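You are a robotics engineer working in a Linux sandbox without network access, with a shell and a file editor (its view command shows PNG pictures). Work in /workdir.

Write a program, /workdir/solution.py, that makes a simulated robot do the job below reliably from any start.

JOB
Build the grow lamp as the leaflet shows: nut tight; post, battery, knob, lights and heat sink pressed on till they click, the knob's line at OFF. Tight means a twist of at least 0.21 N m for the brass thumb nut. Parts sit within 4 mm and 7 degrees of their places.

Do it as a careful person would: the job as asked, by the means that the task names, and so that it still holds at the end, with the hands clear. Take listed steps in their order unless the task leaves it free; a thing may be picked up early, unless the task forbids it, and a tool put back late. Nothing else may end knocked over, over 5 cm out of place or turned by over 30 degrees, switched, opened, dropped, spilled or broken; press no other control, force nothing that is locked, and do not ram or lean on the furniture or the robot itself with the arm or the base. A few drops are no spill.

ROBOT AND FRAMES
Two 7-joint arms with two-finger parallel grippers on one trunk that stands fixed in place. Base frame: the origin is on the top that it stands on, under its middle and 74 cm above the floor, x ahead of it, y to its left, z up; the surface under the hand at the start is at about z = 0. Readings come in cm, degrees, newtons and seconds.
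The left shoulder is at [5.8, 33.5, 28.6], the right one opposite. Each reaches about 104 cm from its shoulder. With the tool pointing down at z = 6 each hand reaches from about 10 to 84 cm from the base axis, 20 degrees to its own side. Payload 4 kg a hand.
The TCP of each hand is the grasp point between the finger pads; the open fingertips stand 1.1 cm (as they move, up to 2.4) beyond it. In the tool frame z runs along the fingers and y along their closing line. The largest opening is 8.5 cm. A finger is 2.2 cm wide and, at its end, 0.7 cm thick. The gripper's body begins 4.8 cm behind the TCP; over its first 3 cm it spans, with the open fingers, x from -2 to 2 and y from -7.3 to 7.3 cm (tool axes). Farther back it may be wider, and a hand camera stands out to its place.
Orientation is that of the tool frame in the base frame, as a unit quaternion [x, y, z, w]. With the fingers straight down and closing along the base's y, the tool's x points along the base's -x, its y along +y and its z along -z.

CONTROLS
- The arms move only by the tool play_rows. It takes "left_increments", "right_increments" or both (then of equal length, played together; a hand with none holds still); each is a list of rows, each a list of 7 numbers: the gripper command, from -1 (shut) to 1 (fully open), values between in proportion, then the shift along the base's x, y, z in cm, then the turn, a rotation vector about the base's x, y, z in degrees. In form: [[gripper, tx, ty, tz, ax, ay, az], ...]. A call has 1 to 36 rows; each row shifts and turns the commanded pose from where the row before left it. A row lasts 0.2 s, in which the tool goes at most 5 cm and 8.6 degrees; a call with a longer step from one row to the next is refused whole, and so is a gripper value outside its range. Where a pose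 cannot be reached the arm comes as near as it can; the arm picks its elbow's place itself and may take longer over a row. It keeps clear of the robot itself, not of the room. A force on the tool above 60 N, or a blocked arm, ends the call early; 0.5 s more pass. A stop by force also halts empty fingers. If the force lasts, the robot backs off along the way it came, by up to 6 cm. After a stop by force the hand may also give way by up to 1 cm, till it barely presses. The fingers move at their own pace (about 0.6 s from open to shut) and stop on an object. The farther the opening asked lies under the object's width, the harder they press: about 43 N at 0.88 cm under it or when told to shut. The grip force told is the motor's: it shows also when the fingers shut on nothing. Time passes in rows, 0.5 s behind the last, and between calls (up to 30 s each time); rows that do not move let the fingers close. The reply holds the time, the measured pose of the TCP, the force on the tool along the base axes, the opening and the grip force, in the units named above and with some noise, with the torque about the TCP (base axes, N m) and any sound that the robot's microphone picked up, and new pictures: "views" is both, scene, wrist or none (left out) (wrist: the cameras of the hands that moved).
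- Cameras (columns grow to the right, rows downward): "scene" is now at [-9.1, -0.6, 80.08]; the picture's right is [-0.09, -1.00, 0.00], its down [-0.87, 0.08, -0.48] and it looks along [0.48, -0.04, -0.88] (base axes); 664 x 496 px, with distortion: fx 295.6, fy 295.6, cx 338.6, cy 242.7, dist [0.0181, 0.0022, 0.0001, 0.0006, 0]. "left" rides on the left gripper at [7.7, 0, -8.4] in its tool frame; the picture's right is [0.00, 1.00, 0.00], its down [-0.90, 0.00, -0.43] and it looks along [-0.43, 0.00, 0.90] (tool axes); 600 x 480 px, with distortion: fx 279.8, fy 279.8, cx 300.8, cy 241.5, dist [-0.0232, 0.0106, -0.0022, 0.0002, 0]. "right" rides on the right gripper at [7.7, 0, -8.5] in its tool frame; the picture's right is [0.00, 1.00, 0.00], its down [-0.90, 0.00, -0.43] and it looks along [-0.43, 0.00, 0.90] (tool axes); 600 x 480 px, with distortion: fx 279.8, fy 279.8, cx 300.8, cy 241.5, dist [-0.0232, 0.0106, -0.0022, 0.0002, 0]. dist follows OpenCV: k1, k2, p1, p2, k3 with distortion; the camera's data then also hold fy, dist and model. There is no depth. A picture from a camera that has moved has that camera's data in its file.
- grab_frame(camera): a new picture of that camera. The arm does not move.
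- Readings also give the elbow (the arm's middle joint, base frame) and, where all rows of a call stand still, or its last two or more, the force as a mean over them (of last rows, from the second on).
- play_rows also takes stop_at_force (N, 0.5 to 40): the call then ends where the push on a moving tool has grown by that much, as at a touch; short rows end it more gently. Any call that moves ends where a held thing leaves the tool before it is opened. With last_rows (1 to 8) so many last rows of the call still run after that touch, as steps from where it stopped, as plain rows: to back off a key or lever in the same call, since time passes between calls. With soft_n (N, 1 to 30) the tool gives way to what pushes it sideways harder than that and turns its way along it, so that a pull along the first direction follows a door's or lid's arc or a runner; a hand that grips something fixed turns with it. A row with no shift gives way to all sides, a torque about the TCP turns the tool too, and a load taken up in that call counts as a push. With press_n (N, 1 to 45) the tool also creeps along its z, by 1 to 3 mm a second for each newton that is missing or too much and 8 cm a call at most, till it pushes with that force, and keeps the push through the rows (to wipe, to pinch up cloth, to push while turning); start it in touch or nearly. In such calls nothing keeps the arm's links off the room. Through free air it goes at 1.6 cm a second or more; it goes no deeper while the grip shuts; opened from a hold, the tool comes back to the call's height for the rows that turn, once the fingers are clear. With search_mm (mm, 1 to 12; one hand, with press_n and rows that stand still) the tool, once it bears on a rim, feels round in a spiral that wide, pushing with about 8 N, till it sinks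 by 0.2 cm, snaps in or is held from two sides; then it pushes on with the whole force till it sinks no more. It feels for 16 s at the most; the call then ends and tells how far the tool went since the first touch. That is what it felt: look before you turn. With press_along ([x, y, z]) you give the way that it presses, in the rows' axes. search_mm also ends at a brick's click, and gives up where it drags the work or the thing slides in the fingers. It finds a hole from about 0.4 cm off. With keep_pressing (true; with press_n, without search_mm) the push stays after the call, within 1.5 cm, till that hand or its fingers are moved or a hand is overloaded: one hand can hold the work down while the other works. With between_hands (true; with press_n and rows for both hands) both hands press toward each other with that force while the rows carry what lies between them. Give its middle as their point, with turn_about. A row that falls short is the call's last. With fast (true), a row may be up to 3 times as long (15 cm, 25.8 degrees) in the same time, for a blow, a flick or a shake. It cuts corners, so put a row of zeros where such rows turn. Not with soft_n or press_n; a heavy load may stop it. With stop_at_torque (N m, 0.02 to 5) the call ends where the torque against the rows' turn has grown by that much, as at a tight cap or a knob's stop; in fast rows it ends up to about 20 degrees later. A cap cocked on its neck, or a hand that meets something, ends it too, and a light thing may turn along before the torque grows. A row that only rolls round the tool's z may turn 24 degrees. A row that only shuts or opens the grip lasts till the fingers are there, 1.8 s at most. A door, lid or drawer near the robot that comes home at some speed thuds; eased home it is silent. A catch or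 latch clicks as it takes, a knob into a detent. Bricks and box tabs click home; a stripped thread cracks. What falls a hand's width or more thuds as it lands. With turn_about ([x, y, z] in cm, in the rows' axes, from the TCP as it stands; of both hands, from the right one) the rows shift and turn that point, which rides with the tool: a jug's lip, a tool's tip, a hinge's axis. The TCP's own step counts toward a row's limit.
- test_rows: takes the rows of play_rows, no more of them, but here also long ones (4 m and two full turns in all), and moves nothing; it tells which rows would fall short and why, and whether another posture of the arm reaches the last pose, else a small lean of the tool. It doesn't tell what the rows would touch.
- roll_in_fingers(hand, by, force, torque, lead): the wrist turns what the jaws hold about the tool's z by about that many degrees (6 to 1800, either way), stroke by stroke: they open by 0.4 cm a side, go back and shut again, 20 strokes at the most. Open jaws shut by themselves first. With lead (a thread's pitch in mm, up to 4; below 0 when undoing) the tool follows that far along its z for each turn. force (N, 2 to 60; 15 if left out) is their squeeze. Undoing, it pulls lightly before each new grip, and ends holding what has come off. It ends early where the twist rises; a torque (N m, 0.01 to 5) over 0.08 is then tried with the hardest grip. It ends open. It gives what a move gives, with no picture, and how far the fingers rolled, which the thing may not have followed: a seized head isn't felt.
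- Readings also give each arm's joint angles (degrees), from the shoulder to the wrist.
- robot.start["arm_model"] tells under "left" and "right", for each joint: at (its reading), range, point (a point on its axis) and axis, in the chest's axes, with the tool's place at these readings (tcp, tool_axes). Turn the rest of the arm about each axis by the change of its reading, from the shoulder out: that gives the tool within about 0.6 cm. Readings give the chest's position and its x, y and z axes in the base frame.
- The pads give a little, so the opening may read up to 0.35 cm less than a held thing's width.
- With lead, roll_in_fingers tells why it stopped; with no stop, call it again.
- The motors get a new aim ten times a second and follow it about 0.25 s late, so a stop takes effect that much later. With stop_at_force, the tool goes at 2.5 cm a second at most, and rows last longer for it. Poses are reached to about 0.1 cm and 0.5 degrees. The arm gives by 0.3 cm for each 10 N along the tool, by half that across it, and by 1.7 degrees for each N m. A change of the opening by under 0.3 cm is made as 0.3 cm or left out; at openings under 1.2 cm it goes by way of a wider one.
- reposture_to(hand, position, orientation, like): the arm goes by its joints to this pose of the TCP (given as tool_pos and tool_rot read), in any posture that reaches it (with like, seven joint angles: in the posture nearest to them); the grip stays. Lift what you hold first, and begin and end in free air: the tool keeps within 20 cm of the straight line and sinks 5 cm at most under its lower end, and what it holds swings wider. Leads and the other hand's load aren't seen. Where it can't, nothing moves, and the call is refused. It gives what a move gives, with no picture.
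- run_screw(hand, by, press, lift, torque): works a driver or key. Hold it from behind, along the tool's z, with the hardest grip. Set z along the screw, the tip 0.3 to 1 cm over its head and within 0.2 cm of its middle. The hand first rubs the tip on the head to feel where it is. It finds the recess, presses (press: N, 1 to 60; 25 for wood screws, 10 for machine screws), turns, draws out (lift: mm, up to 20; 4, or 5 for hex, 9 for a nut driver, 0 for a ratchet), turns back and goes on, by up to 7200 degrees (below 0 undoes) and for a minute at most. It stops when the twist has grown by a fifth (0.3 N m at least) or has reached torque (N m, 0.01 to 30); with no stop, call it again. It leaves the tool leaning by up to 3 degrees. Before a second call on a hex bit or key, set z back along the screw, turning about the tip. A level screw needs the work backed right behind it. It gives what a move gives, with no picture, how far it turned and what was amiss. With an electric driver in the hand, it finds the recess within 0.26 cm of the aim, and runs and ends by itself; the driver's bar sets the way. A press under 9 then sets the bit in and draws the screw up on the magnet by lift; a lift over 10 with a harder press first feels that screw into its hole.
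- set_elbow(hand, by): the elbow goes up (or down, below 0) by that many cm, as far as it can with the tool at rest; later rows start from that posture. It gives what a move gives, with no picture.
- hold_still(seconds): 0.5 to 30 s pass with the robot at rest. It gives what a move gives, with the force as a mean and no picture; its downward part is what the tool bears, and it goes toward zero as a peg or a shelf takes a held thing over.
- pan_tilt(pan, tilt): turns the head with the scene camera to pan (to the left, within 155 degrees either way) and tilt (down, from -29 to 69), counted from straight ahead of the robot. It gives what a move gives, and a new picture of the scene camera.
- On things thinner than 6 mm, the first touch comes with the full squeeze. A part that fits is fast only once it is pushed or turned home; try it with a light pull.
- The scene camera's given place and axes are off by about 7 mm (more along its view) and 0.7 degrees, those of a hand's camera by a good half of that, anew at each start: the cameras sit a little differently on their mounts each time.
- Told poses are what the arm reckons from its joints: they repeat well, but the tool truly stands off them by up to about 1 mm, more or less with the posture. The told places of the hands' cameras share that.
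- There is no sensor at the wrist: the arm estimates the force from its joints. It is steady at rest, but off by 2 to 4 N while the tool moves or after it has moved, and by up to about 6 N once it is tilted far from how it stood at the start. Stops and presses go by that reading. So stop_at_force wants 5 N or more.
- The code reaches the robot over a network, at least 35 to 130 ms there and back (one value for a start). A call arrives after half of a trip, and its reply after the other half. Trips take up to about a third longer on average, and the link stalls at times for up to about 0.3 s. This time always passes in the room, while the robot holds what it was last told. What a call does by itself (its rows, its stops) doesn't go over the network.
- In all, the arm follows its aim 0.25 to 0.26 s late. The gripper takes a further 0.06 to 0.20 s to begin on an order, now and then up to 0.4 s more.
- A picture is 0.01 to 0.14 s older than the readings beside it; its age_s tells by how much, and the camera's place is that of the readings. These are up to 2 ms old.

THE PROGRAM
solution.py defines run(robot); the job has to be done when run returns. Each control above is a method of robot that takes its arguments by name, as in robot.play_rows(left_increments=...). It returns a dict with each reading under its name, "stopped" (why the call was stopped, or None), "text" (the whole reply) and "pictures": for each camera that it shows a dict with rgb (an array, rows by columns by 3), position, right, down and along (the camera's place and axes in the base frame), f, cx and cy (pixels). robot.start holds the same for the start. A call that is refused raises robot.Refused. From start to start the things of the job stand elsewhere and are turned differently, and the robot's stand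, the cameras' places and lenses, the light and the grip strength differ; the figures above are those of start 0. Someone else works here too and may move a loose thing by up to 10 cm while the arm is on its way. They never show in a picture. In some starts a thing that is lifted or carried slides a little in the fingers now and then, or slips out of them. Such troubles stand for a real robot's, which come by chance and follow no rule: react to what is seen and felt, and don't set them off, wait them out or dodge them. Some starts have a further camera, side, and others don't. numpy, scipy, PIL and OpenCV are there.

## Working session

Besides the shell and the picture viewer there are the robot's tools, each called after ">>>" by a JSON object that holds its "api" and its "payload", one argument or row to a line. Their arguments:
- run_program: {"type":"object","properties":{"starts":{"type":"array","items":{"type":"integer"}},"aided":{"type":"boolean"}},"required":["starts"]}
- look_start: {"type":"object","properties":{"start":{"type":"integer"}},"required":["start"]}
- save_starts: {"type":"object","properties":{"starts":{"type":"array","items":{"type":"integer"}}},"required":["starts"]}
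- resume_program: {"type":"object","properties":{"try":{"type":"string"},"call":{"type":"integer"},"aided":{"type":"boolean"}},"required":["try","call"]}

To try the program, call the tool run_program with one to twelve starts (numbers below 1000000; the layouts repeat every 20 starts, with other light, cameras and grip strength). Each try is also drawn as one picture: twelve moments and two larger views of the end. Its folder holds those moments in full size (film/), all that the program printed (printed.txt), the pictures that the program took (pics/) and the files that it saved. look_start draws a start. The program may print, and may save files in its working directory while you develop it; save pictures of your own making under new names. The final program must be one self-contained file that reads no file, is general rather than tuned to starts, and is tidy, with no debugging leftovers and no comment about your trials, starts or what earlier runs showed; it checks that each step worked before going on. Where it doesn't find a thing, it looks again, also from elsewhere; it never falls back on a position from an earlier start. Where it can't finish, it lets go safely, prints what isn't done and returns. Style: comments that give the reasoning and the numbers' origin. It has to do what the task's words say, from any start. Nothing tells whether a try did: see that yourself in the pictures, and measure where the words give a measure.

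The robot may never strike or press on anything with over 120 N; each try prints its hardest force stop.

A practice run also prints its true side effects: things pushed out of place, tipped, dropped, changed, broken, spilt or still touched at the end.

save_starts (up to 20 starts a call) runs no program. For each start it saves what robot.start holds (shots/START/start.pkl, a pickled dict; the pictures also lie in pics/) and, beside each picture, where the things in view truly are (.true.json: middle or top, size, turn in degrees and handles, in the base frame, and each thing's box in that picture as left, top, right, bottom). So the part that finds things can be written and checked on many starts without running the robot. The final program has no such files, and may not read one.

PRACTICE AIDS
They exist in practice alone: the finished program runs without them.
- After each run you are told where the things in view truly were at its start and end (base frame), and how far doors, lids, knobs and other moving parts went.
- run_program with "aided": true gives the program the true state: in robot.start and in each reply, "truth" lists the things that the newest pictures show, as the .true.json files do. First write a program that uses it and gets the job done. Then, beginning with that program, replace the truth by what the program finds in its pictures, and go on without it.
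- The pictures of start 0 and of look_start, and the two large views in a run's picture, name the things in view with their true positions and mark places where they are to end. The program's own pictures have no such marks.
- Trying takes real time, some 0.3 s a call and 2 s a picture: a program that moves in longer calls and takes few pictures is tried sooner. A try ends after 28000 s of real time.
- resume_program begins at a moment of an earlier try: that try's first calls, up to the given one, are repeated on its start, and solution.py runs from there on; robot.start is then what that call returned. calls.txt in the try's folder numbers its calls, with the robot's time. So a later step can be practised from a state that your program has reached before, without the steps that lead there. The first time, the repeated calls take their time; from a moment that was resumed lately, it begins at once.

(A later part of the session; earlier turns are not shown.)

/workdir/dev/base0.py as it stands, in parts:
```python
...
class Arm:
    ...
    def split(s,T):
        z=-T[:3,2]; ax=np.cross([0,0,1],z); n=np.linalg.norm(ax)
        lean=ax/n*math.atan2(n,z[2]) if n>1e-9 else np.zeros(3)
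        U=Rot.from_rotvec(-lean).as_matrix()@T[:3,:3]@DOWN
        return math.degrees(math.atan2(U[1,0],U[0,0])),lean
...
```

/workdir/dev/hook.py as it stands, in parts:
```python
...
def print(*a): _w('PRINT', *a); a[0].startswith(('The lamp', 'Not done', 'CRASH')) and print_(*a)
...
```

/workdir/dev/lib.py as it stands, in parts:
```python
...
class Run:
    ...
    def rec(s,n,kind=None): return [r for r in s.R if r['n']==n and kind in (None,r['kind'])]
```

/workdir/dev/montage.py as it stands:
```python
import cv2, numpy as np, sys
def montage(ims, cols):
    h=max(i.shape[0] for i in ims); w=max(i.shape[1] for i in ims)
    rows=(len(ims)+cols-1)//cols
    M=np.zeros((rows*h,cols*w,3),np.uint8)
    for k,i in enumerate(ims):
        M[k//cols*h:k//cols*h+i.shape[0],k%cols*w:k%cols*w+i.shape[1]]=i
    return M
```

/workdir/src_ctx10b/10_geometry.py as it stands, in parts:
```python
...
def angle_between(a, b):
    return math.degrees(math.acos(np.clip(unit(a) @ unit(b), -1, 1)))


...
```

View /workdir/view/a.png

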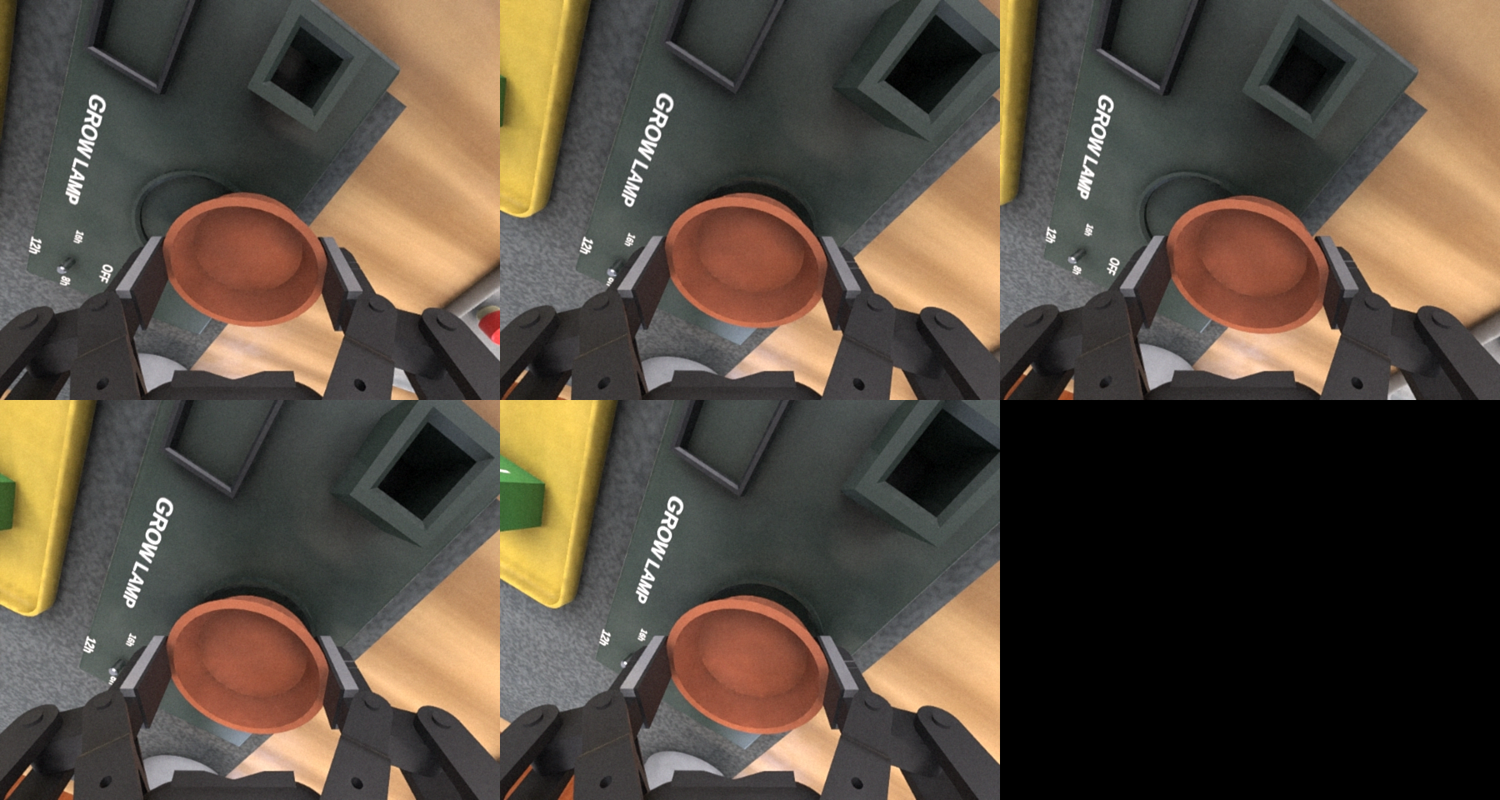

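```bash
cd /workdir; cat src/35_search.py | sed -n 1,140p; cat dev/lib.py | head -80; ls dev
```

```text
# ---------------------------------------------------------------- finding things

def batches(places, views, radius):
    """Each view with batches of the places that it shows, in its camera's frame."""
    for view in views:
        back = inverse(view.camera)
        middles = np.float32(apply(back, places))
        some = np.flatnonzero(view.within(view.pixels(middles), -8 * radius) & (middles[:, 2] > 5))
        for i in range(0, len(some), 4000):
            yield view, back[:3, :3], some[i:i + 4000], middles[some[i:i + 4000], None]


def colour_about(colour, places, views, offsets, gather):
    """The share of the views that show the colour at the offsets from each place: at any
    of them or on average, as gather has it."""
    found, sought = np.zeros(len(places)), np.full(len(places), 0.2)
    for view, back, some, middles in batches(places, views, 0):
        weight = sample(view.open_pixels, view.pixels(middles))[:, 0]
        found[some] += weight * gather(sample(view.likeness(colour), view.pixels(middles + np.float32(offsets @ back.T))), 1)
        sought[some] += weight
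    return found / sought


def telling(shape, R):
    """Which of the shape's spots have a known colour when it is turned by R: steel
    mirrors whatever is about, unless it faces up."""
    _, N, colours = shape.spots
    return (colours != 'steel') | (N @ R[2] > 0.6)


def colour_match(shape, R, places, views):
    """For the shape turned by R with its middle at each of the places: the share
    of its spots facing the cameras that have their colours."""
    if not shape.spots:
        return np.ones(len(places))
    P, N, colours = (column[telling(shape, R)] for column in shape.spots)
    P, N = (P - shape.middle) @ R.T, N @ R.T
    found, sought = np.zeros(len(places)), np.ones(len(places))
    for view, back, some, middles in batches(places, views, shape.radius):
        front = unit(view.camera[:3, 3] - places[some]) @ N.T > 0.3
        for colour in set(colours[front.any(0)]):
            k = (colours == colour) & front.any(0)
            uv = view.pixels(middles + np.float32(P[k] @ back.T))
            weight = front[:, k] * view.within(uv) * sample(view.open_pixels, uv)
            found[some] += (weight * sample(view.likeness(colour), uv)).sum(1)
            sought[some] += weight.sum(1)
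    return found / sought


def edge_match(shape, R, places, views, step):
    """The same for its edges: how well they run with the pictures' grain, blurred
    to suit the step between the places."""
    edges = [column[::len(column) // 160 + 1] for column in shape.edges]
    found, sought = np.zeros(len(places)), np.full(len(places), 10.0)
    for view, back, some, middles in batches(places, views, shape.radius):
        front = facing(edges, (view.camera[:3, 3] - places[some]) @ R + shape.middle)
        k = front.any(0)
        P, along = (np.float32(v[k] @ R.T @ back.T) for v in (edges[0] - shape.middle, edges[1]))
        Q = middles + P
        uv = view.pixels(Q)
        du, dv = np.moveaxis(along[:, :2] - Q[..., :2] / np.maximum(Q[..., 2:], 1) * along[:, 2:], 2, 0)
        weight = front[:, k] * view.within(uv) * sample(view.open_pixels, uv)
        blur = round(0.55 * step * view.lens['f'] / np.median(middles[..., 2]) + 0.5)
        grain = sample(view.grain(min(blur, 8)), uv)
        run = (grain[..., 0] * (du * du - dv * dv) + grain[..., 1] * 2 * du * dv) / (du * du + dv * dv + 1e-9)
        found[some] += (weight * np.minimum(run, 0.8)).sum(1)
        sought[some] += weight.sum(1)
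    return found / sought


def best_views(point, views, count=4):
    """The views that show a point from nearest by."""
    def distance(view):
        Q = apply(inverse(view.camera), point)
        uv = view.pixels(Q)
        shown = Q[2] > 2 and view.within(uv, 20) and sample(view.open_pixels, uv[None, None])[0, 0] > 0.5
        return np.linalg.norm(Q) + 100 * (not shown)
    return sorted(views, key=distance)[:count]


def colours_shown(body, views):
    """The share of the body's spots in plain sight that have their colours."""
    found, sought = 0.3, 0.3
    for view in views if body.shape.spots else ():
        P, N, colours = body.shape.spots
        T = view.place(body)
        eye = apply(inverse(T), view.camera[:3, 3])
        uv = view.pixels(apply(inverse(view.camera) @ T, P))
        seen = ((unit(eye - P) * N).sum(1) > 0.3) & view.within(uv) & ~body.shape.hides(P, eye, -0.08)
        for k in np.flatnonzero(seen & telling(body.shape, T[:3, :3]) & view.unblocked(apply(T, P), body)):
            # In the hand's shadow, or turned from the light, a face is a third as bright;
            # and at a low angle the window's glare leaves a third of its colour.
            tones = sample(view.tones, uv[None, k:k + 1]) * [[1, 1, 1], [1.7, 1.7, 1], [3, 3, 1]]
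            found += max(likeness(tones, colours[k])[0, 0], 0.75 * (likeness(tones, colours[k], 1.2) * [1, 0.9, 0.8]).max())
            sought += 1
    return found / sought


def colour_beyond(body, colour, views):
    """The share of a halo just outside the body's outline that has the colour still,
    as when a small model is laid over a piece of something larger."""
    found, sought = 0.0, 1.0
    for view in views:
        Q = apply(inverse(view.camera) @ view.place(body), body.shape.corners)
        if Q[:, 2].min() > 2:
            uv = view.pixels(Q)
            grown = uv[:, None] + Shape.outline(O, 2.5 + 0.3 * view.lens['f'] / Q[:, 2].mean(), 0)[::6, :2]
            hull = cv2.convexHull(np.float32(grown.reshape(-1, 2)))[:, 0]
            halo = np.linspace(hull, np.roll(hull, 1, 0), 8)
            weight = view.within(halo) * sample(view.open_pixels, halo) * np.linalg.norm(halo[1] - halo[0], axis=1)
            found += (weight * sample(view.likeness(colour), halo)).sum()
            sought += weight.sum()
    return found / sought


def read_line(knob, views):
    """The knob turned so that its line lies on the reddest ray of its top, and how
    clearly that ray stands out, from 0 to 1."""
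    angles = np.radians(np.arange(0, 360, 2))
    rays = np.array([np.c_[-r * np.sin(angles), r * np.cos(angles), np.full(180, 1.8)] for r in (0.45, 0.65, 0.85, 1.05)])
    redness, total = np.zeros(180), 1e-9
    for view in views:
        T = view.place(knob)
        eye = apply(inverse(T), view.camera[:3, 3]) - 1.8 * Z
        uv = view.pixels(apply(inverse(view.camera) @ T, rays))
        if unit(eye)[2] > 0.25 and view.within(uv).all():
            weight = 1 / (eye @ eye)
            seen = view.unblocked(apply(T, rays.reshape(-1, 3)), knob).reshape(4, -1)
            redness += weight * (seen * sample(view.tones, uv)[..., 0]).mean(0)
            total += weight
    redness = (redness - np.median(redness)) / total
    peak = np.maximum(redness - 0.6 * redness.max(), 0)
    T = knob.pose @ frame(R=turn(heading([peak @ np.cos(angles), peak @ np.sin(angles)]) * Z))
    return Body(knob.shape, T, knob.in_hand, knob.score), min(redness.max() / 0.08, 1)


def lettered(battery, views):
    """How clearly the lettering stands upright on the battery's sides: about 1 if it is in
import sys, glob, pickle, os
sys.path.insert(0,'/workdir/dev')
from montage import montage
for _f in sorted(glob.glob('/workdir/src/*.py')): exec(compile(open(_f).read(),_f,'exec'))
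np.set_printoptions(precision=2,suppress=True,linewidth=160)
class FakeArm0:
    def __init__(s,side,x=np.zeros(6)):
        s.side=side
        a=np.radians(25.45)
        s.told_mount=frame([7.638,-0.027,-8.542],turn([-.03,0,.06])@np.c_[[0,1,0],[-np.cos(a),0,-np.sin(a)],[-np.sin(a),0,np.cos(a)]])
        s.mount=s.told_mount@frame(x[:3],turn(x[3:]))
def overlay(view,bodies,scale=3,box=None,gam=1.,pad=15):
    pts=[]
    for b in bodies:
        i=view.shown(b)
        if not len(i): continue
        T=inverse(view.camera)@view.place(b); Q=apply(T,b.shape.edges[0][i]); pts.append(view.pixels(Q))
    pts=np.vstack(pts) if pts else np.array([[0,0],[599,479.]])
    if box is None: box=np.r_[np.maximum(pts.min(0)-pad,0),np.minimum(pts.max(0)+pad,[600,480])].astype(int)
    im=(255*(view.lens["rgb"][box[1]:box[3],box[0]:box[2],::-1]/255)**gam).astype(np.uint8)
    if scale>20: scale=scale/max(im.shape[:2])
    im=cv2.resize(im,None,fx=scale,fy=scale,interpolation=cv2.INTER_CUBIC)
    for p in (pts-box[:2]+.5)*scale-.5: cv2.circle(im,tuple((p*8).round().astype(int)),8,(255,0,255),-1,cv2.LINE_AA,3)
    return im[::-1,::-1].copy()
def dimfit(build,p0,poses,viewsets,sig,reaches=(3,2,2,1.5,1.2,1.2,1,1),free=None,in_hand=False,psig=.1):
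    """fit dimensions (dict) and poses (one per view set)"""
    p=dict(p0); names=free or list(p); poses=list(poses); start=list(poses)
    for reach in reaches:
        sh=build(**p); dP=[]
        for n in names:
            s2=build(**{**p,n:p[n]+1e-6}); dP.append((s2.edges[0]-sh.edges[0])/1e-6 if len(s2.edges[0])==len(sh.edges[0]) else (sh.edges[0]-build(**{**p,n:p[n]-1e-6}).edges[0])/1e-6)
        m=len(names); N=m+6*len(poses); pr=np.r_[np.full(m,1/psig**2),np.tile(1/np.maximum(sig,1e-4)**2,len(poses))]
        H=np.diag(pr); b=-pr*np.r_[[p[n]-p0[n] for n in names],np.concatenate([np.r_[a[:3,3]-s[:3,3],turn_of(a[:3,:3]@s[:3,:3].T)] for a,s in zip(poses,start)])]
        for k,views in enumerate(viewsets):
            body=Body(sh,poses[k],in_hand)
            for v in views:
                i=v.shown(body)
                if not len(i): continue
                g,Q,r=v.pull(body,i,reach); R=(inverse(v.camera)@v.place(body))[:3,:3]
                J=np.zeros((len(r),N)); J[:,m+6*k:m+6*k+6]=pose_rows(v,body,g,Q)
                for j,d in enumerate(dP): J[:,j]=(g*(d[i]@R.T)).sum(1)
                H+=J.T@J; b+=J.T@r
        x=np.linalg.solve(H,b)
        for j,n in enumerate(names): p[n]+=x[j]
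        poses=[nudged(T,x[m+6*k:m+6*k+6]) for k,T in enumerate(poses)]
    sd=np.sqrt(np.diag(np.linalg.inv(H)))
    print(' '.join(f'{n}={p[n]:.3f}({sd[j]*1000:.0f})' for j,n in enumerate(names)))
    sh=build(**p); bodies=[Body(sh,T,in_hand) for T in poses]
    for b,vs in zip(bodies,viewsets): print('  pose',b.pose[:3,3],turn_of(b.pose[:3,:3]),'score %.2f'%agreement(b,vs,[v.shown(b) for v in vs]))
    return p,bodies

class FakeArm(FakeArm0):
    def __init__(s,side,x=np.zeros(6)):
        FakeArm0.__init__(s,side); s.correction=frame(x[:3],turn(x[3:])); s.__dict__.pop('mount',None); s.held=None; s.gains=np.ones(3,np.float32)
FakeArm0.__init__=(lambda f:lambda s,side:(setattr(s,'side',side),setattr(s,'told_mount',frame([7.638,-0.027,-8.542],turn([-.03,0,.06])@np.c_[[0,1,0],[-np.cos(np.radians(25.45)),0,-np.sin(np.radians(25.45))],[-np.sin(np.radians(25.45)),0,np.cos(np.radians(25.45))]])))and None)(None)
FakeArm.mount=property(lambda s:s.told_mount@s.correction)
def survey_log(k):
    L=pickle.load(open(sorted(glob.glob(f'/workdir/runs/01[12]_start{k}/log.pkl'))[-1],'rb'))
    arms={s:FakeArm(s) for s in ('right','left')}
    views=[View(arms['right' if i<7 else 'left'],r) for i,r in enumerate(L[1:])]
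    for s,a in arms.items():
        Ms=[inverse(frame(r[s+'_tool_pos'],Rotation.from_quat(r[s+'_tool_rot']).as_matrix()))@told_camera(r['pictures'][s]) for r in L if s in r['pictures']]
        a.told_mount=nudged(Ms[0],np.mean([offset(Ms[0],M) for M in Ms],0))
    for a in arms.values(): balance(a,[v for v in views if v.arm is a])
    truth={}
    for r in L: truth.update({t['name']:t for t in r['truth']})
    return L,arms,views,truth
NAMES={'foot':'lamp foot','saucer':'clay saucer','head':'white lamp head','spacer':'black spacer','battery':'green battery','knob':'timer knob','post':'square lamp post','nut':'brass thumb nut','red light':'red plug-in light','blue light':'blue plug-in light','white light':'white plug-in light','heat sink':'black heat sink','leaflet':'grow lamp leaflet','yellow tray':'yellow lamp tray','grey tray':'grey lamp tray'}
def true_pose(name,truth):
    t=truth[NAMES[name]]; R=turn(t['yaw']*Z); p=np.r_[t['centre'][:2],t['foot_top_z'][0]]
    if name=='head': p=p-7.425*R[:,0]
    if name=='leaflet': p=p-9.65*R[:,1]
    return frame(p,R)
import json
def pic_view(run,i,width,corr):
    """the i-th picture after the start's of a run, without log.pkl"""
    fs=[f for f in sorted(glob.glob(f'/workdir/runs/{run}/pics/*.png')) if '/000_' not in f]; f=fs[i]; side='left' if 'left' in f else 'right'
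    p=json.load(open(f[:-3]+'json')); p['rgb']=cv2.imread(f)[...,::-1].copy()
    return View(FakeArm(side,np.array(corr,float)),{'pictures':{side:p},side+'_width':width})
class Run:
ba.py
base0.py
calls.py
drop.py
e1.py
ed.py
err.py
exp.py
exp2.py
final.py
hook.py
ins.py
lib.py
m1.py
m2.py
m3.py
m4.py
m5.py
m6.py
m7.py
meas.py
montage.py
res.py
resume.pkl
resume.py
s3.py
seg.sh
show.py
solution_033.py
sum.sh
survey.py
t1.py
t10.py
t11.py
t12.py
t13.py
t14.py
t15.py
t16.py
t17.py
t18.py
t19.py
t2.py
t20.py
t21.py
t22.py
t23.py
t24.py
t25.py
t26.py
t27.py
t28.py
t29.py
t3.py
t30.py
t31.py
t32.py
t33.py
t34.py
t35.py
t36.py
t37.py
t4.py
t5.py
t6.py
t7.py
t8.py
t9.py
x.py
```

```bash
cd /workdir; cat src/35_search.py | sed -n 140,270p; sed -n 80,140p dev/lib.py; cat dev/drop.py; cat dev/resume.py
```

```text
    """How clearly the lettering stands upright on the battery's sides: about 1 if it is in
    plain sight, 0 if not.  Only this tells the battery's top from its other long faces."""
    x, z = np.mgrid[-2.1:2.11:0.1, 0.4:2.41:0.1].reshape(2, -1)
    strokes = np.vstack([np.linspace(a, b, 12) for line in LETTERING for a, b in itertools.pairwise(line)])
    ink = np.exp(-(cdist(np.c_[x, z], strokes).min(1) / 0.22) ** 2)
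    terms, clarity = np.c_[ink, np.ones(len(x)), x, z, z * z], 0.0       # the rest takes up glare and shade
    for view, side in itertools.product(views, (1, -1)):
        P = apply(battery.pose, np.c_[side * x, np.full(len(x), -1.4 * side), z])
        uv = view.pixels(apply(inverse(view.camera), P))
        slope = -side * unit(view.camera[:3, 3] - P.mean(0)) @ battery.pose[:3, 1]
        seen = view.within(uv) & view.unblocked(P, battery)
        if slope > 0.15 and seen.mean() > 0.6:
            paleness = sample(view.tones, uv[None, seen])[0, :, :2].sum(1)
            clarity += min(slope / 0.4, 1) * np.linalg.lstsq(terms[seen], paleness, rcond=None)[0][0]
    return clarity


def ribbed(sink, views):
    """How clearly fins run along the heat sink's upper face: 1 if they do, 0 on its plain underside."""
    P = np.array([(x, y, 2.0 * (sink.pose[2, 2] > 0)) for x in (-4, -2, 0, 2, 4) for y in (-1, 0, 1)])
    runs = []
    for view in views:
        T = inverse(view.camera) @ sink.pose
        uv = view.pixels(apply(T, P))
        du, dv = unit(view.pixels(apply(T, P + 0.3 * X)) - uv).T
        run = (sample(view.grain(3), uv[None])[0] * np.c_[du * du - dv * dv, 2 * du * dv]).sum(1)
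        runs += list(run[view.within(uv) & view.unblocked(apply(sink.pose, P), sink)])
    return np.clip(np.median(runs) / 0.5, 0, 1) if runs else 0.5


def appraise(body, views, sigma, reaches=COARSE):
    """The body fitted, with a score for how far edges and colours bear it out."""
    body = fit(body, views, sigma, reaches)
    up = views[0].place(body)[2, 2]
    if body.shape is KINDS['knob'].shape:
        body, line = read_line(body, views)
        body = fit(body, views, np.minimum(sigma, 0.5), FINE[2:])
        body.score *= 0.6 + 0.4 * line if up > 0.5 else 0.9
    if body.shape is KINDS['battery'].shape and not body.in_hand:
        # A plain face reads within 0.05 of nothing; so in doubt it lies as it was thought to.
        body = rolled(body, max((0, 90, 180, 270), key=lambda roll: lettered(rolled(body, roll), views) - 0.15 * bool(roll)))
    if body.shape is KINDS['nut'].shape and up < -0.5:
        body.score *= 1.25      # an upright nut has no edge that an overturned one lacks
    if body.shape is KINDS['heat sink'].shape and abs(up) > 0.7 and not body.in_hand:
        body.score *= 1 - 0.35 * abs(ribbed(body, views) - (up > 0))
    body.score *= colours_shown(body, views) ** 0.5
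    return body


def refit(body, views, sigmas):
    """The body fitted with the least of these freedoms that explains the pictures
    nearly as well as any, as a free fit also follows every glint and shadow."""
    best = None
    for sigma in sigmas:
        other = max((appraise(best or body, views, sigma, reaches) for reaches in (COARSE, WIDE)), key=score_of)
        if best is None or other.score > 1.15 * best.score + 0.04:
            best = other
    return best


def tumbled(kind, body, views):
    """The body in the same place, but turned as fits best: one that fell may lean on
    anything, and the outline of a small round one is much the same any way up."""
    best, place = body, np.r_[middle_of(body)[:2], lowest(body)]
    for tilt in (0, 20, 40) if kind.period else range(0, 181, 30):
        for yaw in np.linspace(0, 360, min(round(18 * math.sin(math.radians(tilt))) + 1, 9), endpoint=False):
            R = turn(tilt * turn(yaw * Z) @ X) @ body.pose[:3, :3]
            other = appraise(Body(body.shape, laid(body.shape, R, place)), views, [0.5, 0.5, 0.5, 5, 5, 5], WIDE[2:])
            if lowest(other) > -0.5:
                best = max(best, other, key=score_of)
    return best


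def search(kind, views, ground, rests=None, fallen=False):
    """Tries the thing at every place and heading, first by colour, then by edges, and
    fits the best few.  ground(step) gives the places where it might stand."""
    shape = kind.shape
    step = float(np.clip(shape.radius / 11, 0.35, 1.2))
    places, starts = ground(step), []
    alone = np.ones(len(places))
    if kind.colour:
        star, halo = 0.85 * np.vstack([0 * X, np.eye(3), -np.eye(3)]), Shape.outline(O, shape.radius + 0.9, 0)[::3]
        share = colour_about(kind.colour, places + shape.middle[2] * Z, views, star, np.max)
        places = places[share > max(0.35, 0.7 * share.max(initial=0))]
        alone = 1 - 0.8 * colour_about(kind.colour, places + shape.middle[2] * Z, views, halo, np.mean)
    for rest in rests or kind.rests + kind.propped * fallen:
        period = kind.period if rest in (UPRIGHT, UPSIDE_DOWN) else 360
        tries = []
        count = 4 * math.ceil(math.radians(period) * shape.radius / step / 6)       # square to the table too
        for yaw in np.linspace(0, period, count or 1, endpoint=False):
            R = turn(yaw * Z) @ turn(rest)
            middles = places - ((shape.corners - shape.middle) @ R[2]).min() * Z
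            colour = colour_match(shape, R, middles, views)
            good = np.flatnonzero(colour > max(0.3, 0.6 * colour.max(initial=0)))
            worth = alone[good] * colour[good] ** 0.5 * edge_match(shape, R, middles[good], views, step)
            tries += [(worth[i], yaw, middles[good[i]], R) for i in np.argsort(-worth)[:100]]
        kept = []
        for one in sorted(tries, key=lambda t: -t[0]):
            if len(kept) < (30 if fallen else 3) and all(
                    np.linalg.norm(one[2] - other[2]) > 4 * step or abs(wrap(one[1] - other[1], period or 1)) > 40
                    for other in kept):
                kept.append(one)
        starts += kept

    def weighed(body):
        near = best_views(middle_of(body), views)
        score = body.score * (1 - 0.6 * colour_beyond(body, kind.colour, near) if kind.colour else 1)
        # In doubt, a thing still stands as it was laid out.
        return replace(body, score=score * (1 if body.pose[2, 2] > 0.9 else 0.92))

    def fitted(middle, R):
        if step > 1:        # a large thing has parallel lines, on which a fit from a step off would catch
            close = middle + np.mgrid[-3:4, -3:4, 0:1].reshape(3, -1).T * step / 4
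            middle = close[np.argmax(colour_match(shape, R, close, views) * edge_match(shape, R, close, views, step / 4))]
        return appraise(Body(shape, frame(middle - R @ shape.middle, R)), best_views(middle, views),
                        [step, step, 0.1, 0.3, 0.3, 8], (6 * min(step, 0.7) + 2,) + COARSE)

    least = (0.3 if fallen else 0.6) * max((start[0] for start in starts), default=0)
    fits = [fitted(middle, R) for worth, _, middle, R in starts if worth > least]
    found = sorted(map(weighed, fits), key=score_of, reverse=True)
    if fallen:
        for body in sorted(fits, key=lambda body: -weighed(body).score)[:3]:
            leaning = weighed(tumbled(kind, body, best_views(middle_of(body), views)))
            if leaning.score > 1.1 * found[0].score + 0.04:
                found.insert(0, leaning)
    for view in views:
        view.forget()
    return found
class Run:
    """a logged dev run: view(n) for call n, truth(n)"""
    def __init__(s,name):
        s.d=f'/workdir/runs/{name}'; s.L=pickle.load(open(s.d+'/log.pkl','rb')); s.R=pickle.load(open(s.d+'/rec.pkl','rb'))
        fs=[f for f in sorted(glob.glob(s.d+'/pics/*.png')) if '/000_' not in f]
        ns=[n for n,(m,k,r) in enumerate(s.L) if n and r.get('pictures')]
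        s.files=dict(zip(ns,fs)); s.arms={}
        for side in ('right','left'):
            a=FakeArm(side); rs=[r for r in s.R if r['side']==side]
            if rs: a.correction=rs[-1]['corr']; a.told_mount=rs[-1]['mount']
            s.arms[side]=a
        for a in s.arms.values():
            vs=[v for v in map(s.view,sorted(s.files)[:14]) if v.arm is a]
            if vs: balance(a,vs)
    def view(s,n):
        r=s.L[n][2]; side=next(iter(r['pictures'])); p=dict(r['pictures'][side]); p['rgb']=cv2.imread(s.files[n])[...,::-1].copy()
        return View(s.arms[side],{**r,'pictures':{side:p}})
    def truth(s,n):
        t={}
        for m,k,r in s.L[:n+1]: t.update({x['name']:x for x in r.get('truth') or []})
        return t
    def rec(s,n,kind=None): return [r for r in s.R if r['n']==n and kind in (None,r['kind'])]

# ==== fault injection (development only): drops a few parts in mid-carry
_move = Arm.move; _DROP = {}
def _dropping(arm, path, step=4.5, **k):
    if not _DROP:
        rng = np.random.default_rng(int(abs(sum(arm.robot.start['left_joint angles'])) * 10 + arm.robot.start['pictures']['left']['rgb'].sum() % 1000))
        _DROP.update({STEPS[i].part: rng.uniform(0.25, 0.95) for i in rng.choice(11, 3, replace=False)}); _DROP['x'] = 0; _w('DROPS', _DROP)
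    name = arm.held and _NAME[id(arm.held.shape)]
    if name in _DROP and step == 3.0 and len(path) > 8 and arm.opening == 0:
        i = int(_DROP.pop(name) * (len(path) - 4))
        _move(arm, path[:i + 1], step); arm.opening = min(arm.width + 2, OPEN); _move(arm, path[i + 1:i + 3], step); arm.fingers(0)
        _w('INJECTED again', name, arm.pose[:3, 3]); arm.trail = []
        return False
    return _move(arm, path, step, **k)
Arm.move = _dropping

# ==== resume (development only): rebuilds the builder at a logged moment and completes one step
import glob as _gl, re as _re
def _true_pose(name, t):
    R = turn(t['yaw'] * Z); p = np.r_[t['centre'][:2], t['foot_top_z'][0]]
    if name == 'head': p = p - 7.425 * R[:, 0]
    if name == 'leaflet': p = p - 9.65 * R[:, 1]
    return frame(p, R)
def _run(robot):
    now = robot.start; best = None
    for run, n, name in _pk.load(open('/workdir/dev/resume.pkl', 'rb')):
        L = _pk.load(open(f'/workdir/runs/{run}/log.pkl', 'rb'))
        d = sum(np.linalg.norm(np.subtract(L[n][2][s + '_tool_pos'], now[s + '_tool_pos'])) for s in ('left', 'right'))
        if best is None or d < best[0]: best = (d, run, n, name, L)
    d, run, n, name, L = best; _w('RESUME', run, n, name, d)
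    robot.start = L[0][2]; b = Builder(robot); REC = _pk.load(open(f'/workdir/runs/{run}/rec.pkl', 'rb')); txt = open(f'/workdir/runs/{run}/log.txt').read()
    for m, k, r in L[:n + 1]:
        for t in r.get('truth') or []: _ST['truth'][t['name']] = t; _ST['stamp'][t['name']] = -1
    for k, tn in _TN.items(): b.scene.things[k] = Body(KINDS[k].shape, _true_pose(k, _ST['truth'][tn]))
    for kn in (b.scene, *b.arms): kn.corner = b.scene.things['leaflet'].pose[:2, 3] + CORNER
    for a in b.arms:
        r = [r for r in REC if r['side'] == a.side][-1]; a.correction, a.told_mount, a.mounts_read = r['corr'], r['mount'], 20
        a.gains = np.float32(_re.search(r'gains %s \[(.*?)\]' % a.side, txt)[1].split()); a.reply = now; a.order = a.pose
        if not apart(a.pose, a.rest, 2, 10): b.parked.add(a)
    for st in STEPS:
        if st.part == name: break
        b.scene.built.append(st.part)
    recover = b.recover
    def first(step): b.recover = recover; b.fell = True; b.locate(name)
    b.recover = first
    try: b.complete(st); print('The lamp: step done')
    except Setback as e: print('Not done', e)
```

```bash
cd /workdir; cat src/25_kit.py
```

```text
# ---------------------------------------------------------------- the kit
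# Sizes were measured in close-up pictures.  Each thing's origin is at its bottom,
# and in the finished lamp all of them have the foot's heading.

DECK = 1.2                  # the foot's top
SOCKET, RING, BAY, PIN = (-8.5, 2.5), (1.5, 2.0), (-7.5, -4.2), (8.5, -4.2)
HOLES = {'red': 6.2, 'blue': 10.0, 'white': 13.8}       # along the head, as its labels say
HEAD_TOP = 1.38
TRAY_FLOOR = 0.4
STANDS = {'post': (5.5, 2.0), 'spacer': (-6.0, -8.0)}       # holder and peg on the yellow tray
O = (0, 0)


def foot_shape():
    s = Shape().prism(O, (22.7, 13.7), 0, DECK, edges='').rounding((23, 14), DECK, 0.3)
    s.prism(SOCKET, (3.09, 3.09), DECK, 4.6).mark(SOCKET, (2.27, 2.27), 4.6)
    s.prism(RING, 3.74, DECK, 1.72, edges='bt').mark(RING, 3.54, 1.72)
    s.prism(BAY, (5.7, 3.5), DECK, 2.0).mark(BAY, (5.16, 2.96), 2.0)
    s.prism(PIN, 0.27, DECK, 2.2, edges='st')
    for x, y in itertools.product((-10, -4, 6, 10), (-1.2, 2, 6)):
        s.spot((x, y, DECK), 'olive')
    return s


def tray_shape(colour):
    s = Shape().prism(O, (24, 28), 0, TRAY_FLOOR, edges='')
    for k, (length, out) in enumerate(((25, 14.5), (29, 12.5)) * 2):
        side = frame(R=turn(90 * k * Z))
        s.prism((0, out - 0.35), (length - 1, 0.7), 0, 1.45, edges='', pose=side)
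        s.line(*apply(side, [(x, out, 1.35) for x in (2 - length / 2, length / 2 - 2)]), Z)
        for x in (-0.4, -0.15, 0.15, 0.4):
            s.spot(apply(side, (x * length, out - 1.8, TRAY_FLOOR)), colour)
    return s


def yellow_tray_shape():
    """With the post's holder and the spacer's peg."""
    s = tray_shape('yellow').prism(STANDS['post'], (3.3, 3.3), TRAY_FLOOR, 3.4, paint='wood')
    return s.prism(STANDS['spacer'], 0.33, TRAY_FLOOR, 1.4, edges='t')


def grey_tray_shape():
    """With three wooden rings for the lights."""
    s = tray_shape('grey')
    for x in (-6.5, 0, 6.5):
        s.prism((x, -8.5), 1.6, TRAY_FLOOR, 1.4, paint='wood')
    return s


def leaflet_shape():
    """An A3 sheet on a stand, leaning back from its lower edge."""
    board = frame(0.35 * Z, turn(-27 * X))
    s = Shape().prism((0, 0.15), (42, 0.3), 0, 29.7, pose=board).prism((0, 3), (40, 4), 0, 0.2, edges='')
    for x, z in itertools.product((-20.3, 20.3), (4, 9, 14)):
        s.spot(apply(board, (x, 0, z)), 'paper', -board[:3, 1])
    for x in np.linspace(-20, 20, 9):       # the bare table just before it tells its depth
        s.spot(apply(board, (x, 0, 0.4)), 'paper', -board[:3, 1]).spot((x, -0.8, 0), 'wood')
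    return s.spot((-22.5, 1, 0), 'wood').spot((22.5, 1, 0), 'wood')


def head_shape():
    s = Shape().prism(O, (2.7, 2.7), 0, 2.0).mark(O, (1.22, 1.22), 2.0).mark(O, (1.22, 1.22), 0, -1)
    s.prism((2.55, 0), (2.4, 1.75), 0, 1.72, edges='t')
    s.prism((10, 0), (12.4, 4.8), 0, HEAD_TOP)
    for x in HOLES.values():
        s.mark((x, 0), 0.95, HEAD_TOP).mark((x, 0), 0.95, 0, -1)
        s.spot((x, 1.7, HEAD_TOP), 'white').spot((x, 1.7, 0), 'white', -Z).spot((x, -1.7, 0), 'white', -Z)
    for x, colour in ((HOLES['red'], 'line'), (HOLES['blue'], 'label')):
        s.mark((x, -1.86), (3.18, 1.13), HEAD_TOP)
        s.spot((x - 1.2, -1.86, HEAD_TOP), colour).spot((x + 1.2, -1.86, HEAD_TOP), colour)
    for x in (4.33, 15.67):
        s.prism((x, 0), (0.3, 3.73), HEAD_TOP, 1.87, edges='t')
    return s.spot((2.5, 0, 1.72), 'white').spot((2.5, 0, 0), 'white', -Z)


def sink_shape():
    """A hollow lid with eight fins; of the inner ones only the ends show well."""
    s = Shape().prism(O, (12.3, 4.7), 0, 1.6, edges='bs', paint='black').mark(O, (11.8, 4.2), 0, -1)
    fins = np.linspace(-2.25, 2.25, 8)
    for y in fins[[0, -1]]:
        s.prism((0, y), (12.3, 0.2), 1.6, 2.4, edges='st')
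    for x in (-6.15, 6.15):
        for a, b in zip(fins, fins[1:]):
            s.line((x, a + 0.1, 1.6), (x, b - 0.1, 1.6), Z, x * X)
        for y in fins[1:-1]:
            s.line((x, y - 0.1, 2.4), (x, y + 0.1, 2.4), Z, x * X)
            for side in (-0.1, 0.1):
                s.line((x, y + side, 1.6), (x, y + side, 2.4), side * Y, x * X)
    for x, y in itertools.product((-5.3, -2, 2, 5.3), (-1.3, 1.3)):
        s.spot((x, y, 2.0), 'black').spot((x, y, 0), 'black', -Z)
    return s


def post_shape():
    s = Shape().prism(O, (1.8, 1.8), 0, 12.0, edges='bs').prism(O, (2.7, 2.7), 12.0, 12.5)
    s.prism(O, (1.2, 1.2), 12.5, 14.35).prism(O, 0.35, 14.35, 16.6, edges='st')
    for side in (X, Y, -X, -Y):
        s.spot(side + 12.5 * Z, 'steel')
        for z in (4.5, 7.5, 10.5):
            s.spot(0.9 * side + z * Z, 'steel', side)
    return s


def battery_shape():
    """Green all over but for the lettering on its long sides."""
    s = Shape().prism(O, (5.0, 2.8), 0, 2.8)
    for x, y in itertools.product((-2.15, 2.15), (-1, 1)):
        s.spot((x, y * 0.8, 2.8), 'green').spot((x, y * 0.8, 0), 'green', -Z).spot((x, y * 1.4, 1.4), 'green', y * Y)
    return s.spot((2.5, 0, 1.4), 'green', X).spot((-2.5, 0, 1.4), 'green', -X)


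# The strokes of "7.4 V", as (x, z) on the battery's -y side.
LETTERING = (((-1.85, 2.18), (-1.15, 2.18), (-1.62, 1.15)), ((-0.8, 1.15), (-0.8, 1.25)),
             ((0.1, 1.15), (0.1, 2.2), (-0.5, 1.43), (0.3, 1.43)), ((0.98, 2.2), (1.4, 1.15), (1.83, 2.2)))


def knob_shape():
    s = Shape().prism(O, 1.4, 0, 1.6, paint='shaded').prism(O, 1.4, 1.6, 1.8, 1.28, edges='t')
    s.mark((0, 0.65), (0.2, 1.1), 1.8)
    for x, y in ((-0.75, 0), (0.75, 0), (0, -0.75)):
        s.spot((x, y, 1.8), 'white').spot((x, y, 0), 'white', -Z)
    return s


def washer_shape(radius, bore, z0, z1, colour):
    s = Shape().prism(O, radius, z0, z1, paint=colour).mark(O, bore, z1)
    return s.spots_round((radius + bore) / 2, z1, colour).spots_round((radius + bore) / 2, z0, colour, -1)


def nut_shape():
    return washer_shape(1.5, 0.42, 0.4, 1.4, 'brass').prism(O, 0.85, 0, 0.4, edges='bs').mark(O, 0.42, 0, -1)


def saucer_shape():
    s = Shape().prism(O, 3.12, 0, 2.0, 3.9, paint='clay').mark(O, 3.47, 2.0)
    return s.spots_round(2.1, 2.0, 'clay').spots_round(2.1, 0, 'clay', -1)


def light_shape(colour):
    s = Shape().prism(O, 1.3, 1.0, 2.2, paint='shaded' if colour == 'white' else colour)
    s.prism(O, 0.88, 0.3, 1.0, edges='s', paint='cream').prism(O, 0.58, 0, 0.3, 0.88, edges='bs')
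    return s.spots_round(0.7, 2.2, colour).spot((0, 0, 2.2), colour).spots_round(0.3, 0, 'glowing', -1)


UPRIGHT, UPSIDE_DOWN, ON_SIDE, ON_END = (0, 0, 0), (180, 0, 0), (90, 0, 0), (0, 90, 0)
ON_STEM = (59, 0, 0)        # a light on the rims of its cap and its stem
ON_EDGE = (ON_END, (0, -90, 0), ON_SIDE)
ATILT = ((0, 30, 0), (0, -30, 0), (30, 0, 0))       # let go like this, a squat part drops upright
SQUAT = ('battery', 'knob', 'spacer', 'nut')


@dataclass(eq=False)
class Kind:
    """What is known of a thing before it is seen."""
    shape: Shape
    period: float               # the turn about its z after which it is the same; 0 if round
    colour: str = None          # a colour that always shows near its middle
    rests: tuple = (UPRIGHT,)   # the ways that it can lie,
    propped: tuple = ()         # and lean on something after a fall, if it is long


ANY_WAY = (UPRIGHT, UPSIDE_DOWN, ON_SIDE)
KINDS = {
    'foot': Kind(foot_shape(), 360),
    'yellow tray': Kind(yellow_tray_shape(), 360),
    'grey tray': Kind(grey_tray_shape(), 360),
    'leaflet': Kind(leaflet_shape(), 360),
    'saucer': Kind(saucer_shape(), 0, 'clay', (UPRIGHT, UPSIDE_DOWN)),
    'battery': Kind(battery_shape(), 180, 'green', (UPRIGHT, ON_END)),
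    'knob': Kind(knob_shape(), 0, 'white', ANY_WAY),
    'post': Kind(post_shape(), 90, None, (UPRIGHT, (88, 0, 0)), ((68, 0, 0), (110, 0, 0))),
    'head': Kind(head_shape(), 360, 'white', ANY_WAY + ((-90, 0, 0),)),
    'spacer': Kind(washer_shape(1.1, 0.65, 0, 0.8, 'dark'), 0, 'dark', (UPRIGHT, ON_SIDE)),
    'nut': Kind(nut_shape(), 0, 'brass', ANY_WAY),
    **{colour + ' light': Kind(light_shape(colour), 0, colour, ANY_WAY + (ON_STEM,)) for colour in HOLES},
    'heat sink': Kind(sink_shape(), 180, 'black', ANY_WAY),
}


@dataclass(eq=False)
class Hold:
    """A way to take a part: across width, with the pads on the band from low to high."""
    width: float
    low: float
    high: float
    yaws: tuple = (0,)      # of the tool about the part's z, besides those that symmetry gives
    x: float = 0.0
    cost: float = 0.0

    @property
    def middle(self):
        return np.array([self.x, 0, (self.low + self.high) / 2])


@dataclass(eq=False)
class Step:
    """One step of the leaflet."""
    part: str
    on: str             # what carries it
    seat: tuple         # where its origin ends, in that thing's frame
    entry: float        # how far above that it first meets anything,
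    lodged: float       # below what height it has found its way in,
    proud: float        # and at what height it rests under a light push
    holds: tuple
    period: int = 0     # it may be seated at any multiple of this turn; 0 at any turn
    clicks: bool = True

    @property
    def spins(self):
        return [frame(R=turn(angle * Z)) for angle in range(0, 360, self.period or 15)]

    @property
    def unmarked(self):
        """The step for a part that is only moved about, when the knob's line is no matter."""
        return replace(self, period=0, holds=[replace(self.holds[0], yaws=(0,))]) if self.part == 'knob' else self


STEPS = (
    Step('saucer', 'foot', (*RING, DECK), 0.5, 0.22, 0, (Hold(7.8, 0.7, 2.0),), clicks=False),
    Step('battery', 'foot', (*BAY, DECK), 0.8, 0.35, 0.1, (Hold(2.8, 1.1, 2.8), Hold(5.0, 1.1, 2.8, (90,), cost=0.5)), 180),
    Step('knob', 'foot', (*PIN, DECK), 1.0, 0.55, 0.2, (Hold(2.8, 0.35, 1.6, tuple(range(0, 360, 15))),), 360),
    Step('post', 'foot', (*SOCKET, DECK), 3.4, 0.7, 0.15, (Hold(1.2, 12.6, 14.35), Hold(1.8, 8.5, 11.0, cost=2)), 90),
    Step('head', 'post', (0, 0, 12.5), 4.1, 1.2, 0,
         (Hold(2.7, 0.35, 2.0, (0, 180)), Hold(4.8, 0.2, 1.38, (0, 180), 7.4, 1.5)), 360, clicks=False),
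    Step('spacer', 'head', (0, 0, 2.0), 2.1, 1.4, 0, (Hold(2.2, 0.15, 0.8),), clicks=False),
    Step('nut', 'head', (0, 0, 2.8), 1.3, 1.08, 0.8, (Hold(3.0, 0.4, 1.4),), clicks=False),
    *(Step(colour + ' light', 'head', (x, 0, HEAD_TOP - 1.0), 1.0, 0.82, 0.4, (Hold(2.6, 1.15, 2.2),))
      for colour, x in HOLES.items()),
    Step('heat sink', 'head', (10, 0, HEAD_TOP), 1.15, 0.45, 0.15, (Hold(4.7, 0.5, 2.4),), 180),
)
STEP_OF = {step.part: step for step in STEPS}
DROOP = 2.5         # degrees by which the head hangs on the post till the nut is tight
```

```bash
cd /workdir/dev; cat > t38.py <<'EOF'
from lib import *
import collections
N=collections.Counter()
for f in sorted(glob.glob('/workdir/runs/0[123]*/rec.pkl')):
    run=f.split('/')[-2]
    if int(run[:3])<18: continue
    for r in pickle.load(open(f,'rb')):
        if r['kind']=='held' and r['truth']:
            t=r['truth']; est=angle_between(r['pose'][:3,2],Z); N[r['name']]+=1
            if abs(est-t['tilt'])>3.2: print(run,r['n'],r['name'],'est %.1f true %d s %.2f'%(est,t['tilt'],r['score']), np.round(r['middle']-t['centre'],2))
print(N)
EOF
python t38.py | cut -c1-120 | head -90
```

```text
019_start11 70 saucer est 0.7 true 4 s 0.63 [ 0.18  0.06 -0.09]
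020_start19 351 heat sink est 179.6 true 0 s 0.45 [-0.36 -0.3  -0.22]
020_start19 353 heat sink est 179.9 true 1 s 0.48 [-0.35 -0.28 -0.25]
021_start33 325 white light est 73.3 true 90 s 0.62 [0.12 0.01 0.06]
021_start33 327 white light est 0.3 true 17 s 0.71 [-0.11  0.12  0.28]
021_start36 334 battery est 66.7 true 27 s 0.69 [-0.14 -0.09  0.01]
021_start36 342 battery est 0.1 true 115 s 0.69 [-0.38  0.57  0.32]
027_start1025 120 post est 26.4 true 0 s 0.50 [1.93 0.31 0.69]
027_start1025 122 post est 0.4 true 27 s 0.53 [ 2.1   0.39 -0.31]
027_start1025 132 post est 0.3 true 26 s 0.46 [ 2.    0.36 -0.41]
027_start1025 134 post est 0.4 true 26 s 0.51 [ 2.02  0.29 -0.41]
027_start1025 143 post est 0.4 true 29 s 0.48 [ 0.09  2.39 -0.52]
027_start44 86 battery est 0.3 true 180 s 0.83 [ 0.06  0.1  -0.05]
027_start44 88 battery est 2.3 true 179 s 0.85 [-0.06  0.03 -0.08]
027_start44 90 battery est 0.5 true 179 s 0.87 [-0.09 -0.06 -0.12]
027_start44 131 battery est 0.1 true 180 s 0.83 [-0.05  0.04 -0.14]
027_start44 133 battery est 0.0 true 180 s 0.84 [-0.08  0.01 -0.12]
027_start44 135 battery est 0.2 true 180 s 0.87 [-0.01  0.01 -0.19]
027_start44 174 battery est 0.4 true 180 s 0.44 [ 0.06  0.03 -0.19]
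027_start44 176 battery est 0.2 true 180 s 0.85 [-0.05  0.07 -0.11]
027_start44 178 battery est 0.4 true 180 s 0.89 [-0.03  0.02 -0.2 ]
027_start44 217 battery est 0.2 true 180 s 0.83 [-0.03  0.05 -0.06]
027_start44 219 battery est 1.4 true 180 s 0.87 [-0.11  0.03 -0.05]
027_start44 221 battery est 0.5 true 179 s 0.90 [-0.08  0.01 -0.08]
027_start44 259 battery est 0.4 true 180 s 0.42 [ 0.11  0.07 -0.11]
027_start44 261 battery est 0.2 true 180 s 0.87 [-0.03  0.06 -0.09]
027_start44 263 battery est 0.1 true 180 s 0.89 [-0.06 -0.   -0.12]
027_start44 302 battery est 0.3 true 180 s 0.69 [-0.03  0.01 -0.12]
027_start44 304 battery est 0.1 true 179 s 0.71 [-0.   -0.   -0.11]
027_start44 306 battery est 1.8 true 179 s 0.68 [ 0.    0.23 -0.15]
027_start44 308 battery est 1.0 true 179 s 0.73 [ 0.02  0.24 -0.28]
032_start41 366 heat sink est 0.6 true 180 s 0.68 [-0.29  0.07  0.03]
032_start41 384 heat sink est 0.4 true 180 s 0.71 [-0.22 -0.09 -0.01]
032_start41 386 heat sink est 0.2 true 179 s 0.69 [-0.2  -0.14 -0.01]
032_start41 388 heat sink est 0.5 true 179 s 0.70 [-0.19 -0.13 -0.05]
032_start41 395 heat sink est 0.0 true 179 s 0.68 [-0.26 -0.12 -0.03]
032_start41 397 heat sink est 0.3 true 179 s 0.69 [-0.26 -0.09 -0.09]
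032_start41 404 heat sink est 0.3 true 180 s 0.67 [-0.27 -0.08  0.02]
032_start41 418 heat sink est 0.1 true 180 s 0.70 [-0.04  0.   -0.  ]
032_start41 420 heat sink est 0.2 true 180 s 0.50 [ 0.04 -0.07 -0.01]
032_start41 422 heat sink est 0.2 true 180 s 0.49 [ 0.04 -0.08  0.02]
032_start41 429 heat sink est 0.0 true 180 s 0.49 [ 0.05 -0.12  0.01]
032_start41 431 heat sink est 0.2 true 180 s 0.49 [ 0.03 -0.07 -0.  ]
032_start41 438 heat sink est 0.2 true 180 s 0.69 [ 0.04  0.01 -0.  ]
032_start41 449 heat sink est 0.7 true 180 s 0.59 [ 0.08 -0.14  0.01]
032_start41 451 heat sink est 0.4 true 180 s 0.51 [ 0.18 -0.06 -0.03]
032_start41 453 heat sink est 0.2 true 179 s 0.51 [ 0.1  -0.11 -0.01]
032_start41 461 heat sink est 0.6 true 180 s 0.51 [ 0.18 -0.06 -0.04]
032_start41 463 heat sink est 0.3 true 179 s 0.51 [ 0.12 -0.06 -0.03]
032_start41 470 heat sink est 0.5 true 180 s 0.66 [-0.13 -0.05 -0.03]
032_start41 485 heat sink est 0.2 true 180 s 0.70 [-0.27 -0.06 -0.02]
032_start41 487 heat sink est 0.3 true 180 s 0.66 [-0.29 -0.06  0.05]
032_start41 489 heat sink est 0.3 true 180 s 0.67 [-0.28 -0.11 -0.  ]
032_start41 496 heat sink est 0.3 true 179 s 0.66 [-0.24 -0.06 -0.06]
032_start41 498 heat sink est 0.1 true 180 s 0.68 [-0.23 -0.09 -0.05]
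032_start41 505 heat sink est 0.2 true 180 s 0.72 [-0.27 -0.12 -0.02]
032_start41 518 heat sink est 0.5 true 180 s 0.60 [ 0.07 -0.05  0.01]
032_start41 520 heat sink est 0.3 true 179 s 0.66 [-0.07 -0.1   0.  ]
032_start41 522 heat sink est 0.2 true 180 s 0.67 [-0.02 -0.08 -0.05]
032_start41 529 heat sink est 0.1 true 180 s 0.65 [-0.09 -0.11 -0.02]
032_start41 531 heat sink est 0.0 true 180 s 0.66 [-0.05 -0.11  0.01]
032_start41 538 heat sink est 0.2 true 180 s 0.68 [-0.1  -0.1  -0.02]
032_start41 551 heat sink est 0.4 true 180 s 0.66 [-0.09 -0.06 -0.02]
032_start41 553 heat sink est 0.5 true 179 s 0.49 [ 0.15 -0.08  0.09]
032_start41 555 heat sink est 0.4 true 180 s 0.49 [ 0.08 -0.1  -0.01]
032_start41 562 heat sink est 0.3 true 180 s 0.50 [ 0.12 -0.08  0.  ]
032_start41 564 heat sink est 0.2 true 179 s 0.52 [ 0.12 -0.11 -0.02]
032_start41 572 heat sink est 0.4 true 180 s 0.66 [-0.04 -0.    0.01]
032_start41 583 heat sink est 0.3 true 180 s 0.60 [ 0.09 -0.12 -0.  ]
032_start41 585 heat sink est 0.2 true 180 s 0.50 [ 0.07 -0.06  0.08]
032_start41 587 heat sink est 0.3 true 180 s 0.50 [ 0.05 -0.13 -0.  ]
032_start41 595 heat sink est 0.2 true 180 s 0.50 [ 0.1  -0.05  0.09]
032_start41 597 heat sink est 0.2 true 180 s 0.49 [ 0.04 -0.11  0.04]
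032_start41 604 heat sink est 0.3 true 180 s 0.66 [-0.06 -0.05  0.  ]
032_start41 617 heat sink est 0.4 true 180 s 0.71 [-0.26 -0.06  0.02]
032_start41 619 heat sink est 0.6 true 180 s 0.66 [-0.22 -0.09 -0.1 ]
032_start41 621 heat sink est 0.1 true 179 s 0.67 [-0.28 -0.08 -0.06]
032_start41 628 heat sink est 0.1 true 180 s 0.67 [-0.3  -0.04  0.04]
032_start41 630 heat sink est 0.3 true 180 s 0.68 [-0.23 -0.07 -0.02]
032_start41 637 heat sink est 0.3 true 180 s 0.70 [-0.29 -0.12  0.05]
032_start41 649 heat sink est 0.2 true 180 s 0.63 [ 0.32 -0.04 -0.01]
032_start41 651 heat sink est 0.4 true 180 s 0.64 [-0.26 -0.13  0.09]
032_start41 653 heat sink est 0.5 true 180 s 0.66 [-0.31 -0.08 -0.01]
032_start41 660 heat sink est 0.3 true 180 s 0.67 [-0.23 -0.05  0.05]
032_start41 662 heat sink est 0.4 true 180 s 0.69 [-0.24 -0.07  0.05]
032_start41 669 heat sink est 0.2 true 180 s 0.72 [-0.22 -0.06 -0.  ]
032_start45 320 white light est 0.1 true 90 s 0.42 [ 0.17  0.01 -0.21]
032_start45 322 white light est 0.1 true 89 s 0.49 [ 0.01  0.07 -0.12]
032_start45 324 white light est 0.2 true 89 s 0.50 [ 0.08 -0.   -0.01]
032_start45 331 white light est 0.3 true 76 s 0.42 [ 0.17 -0.17 -0.44]
```

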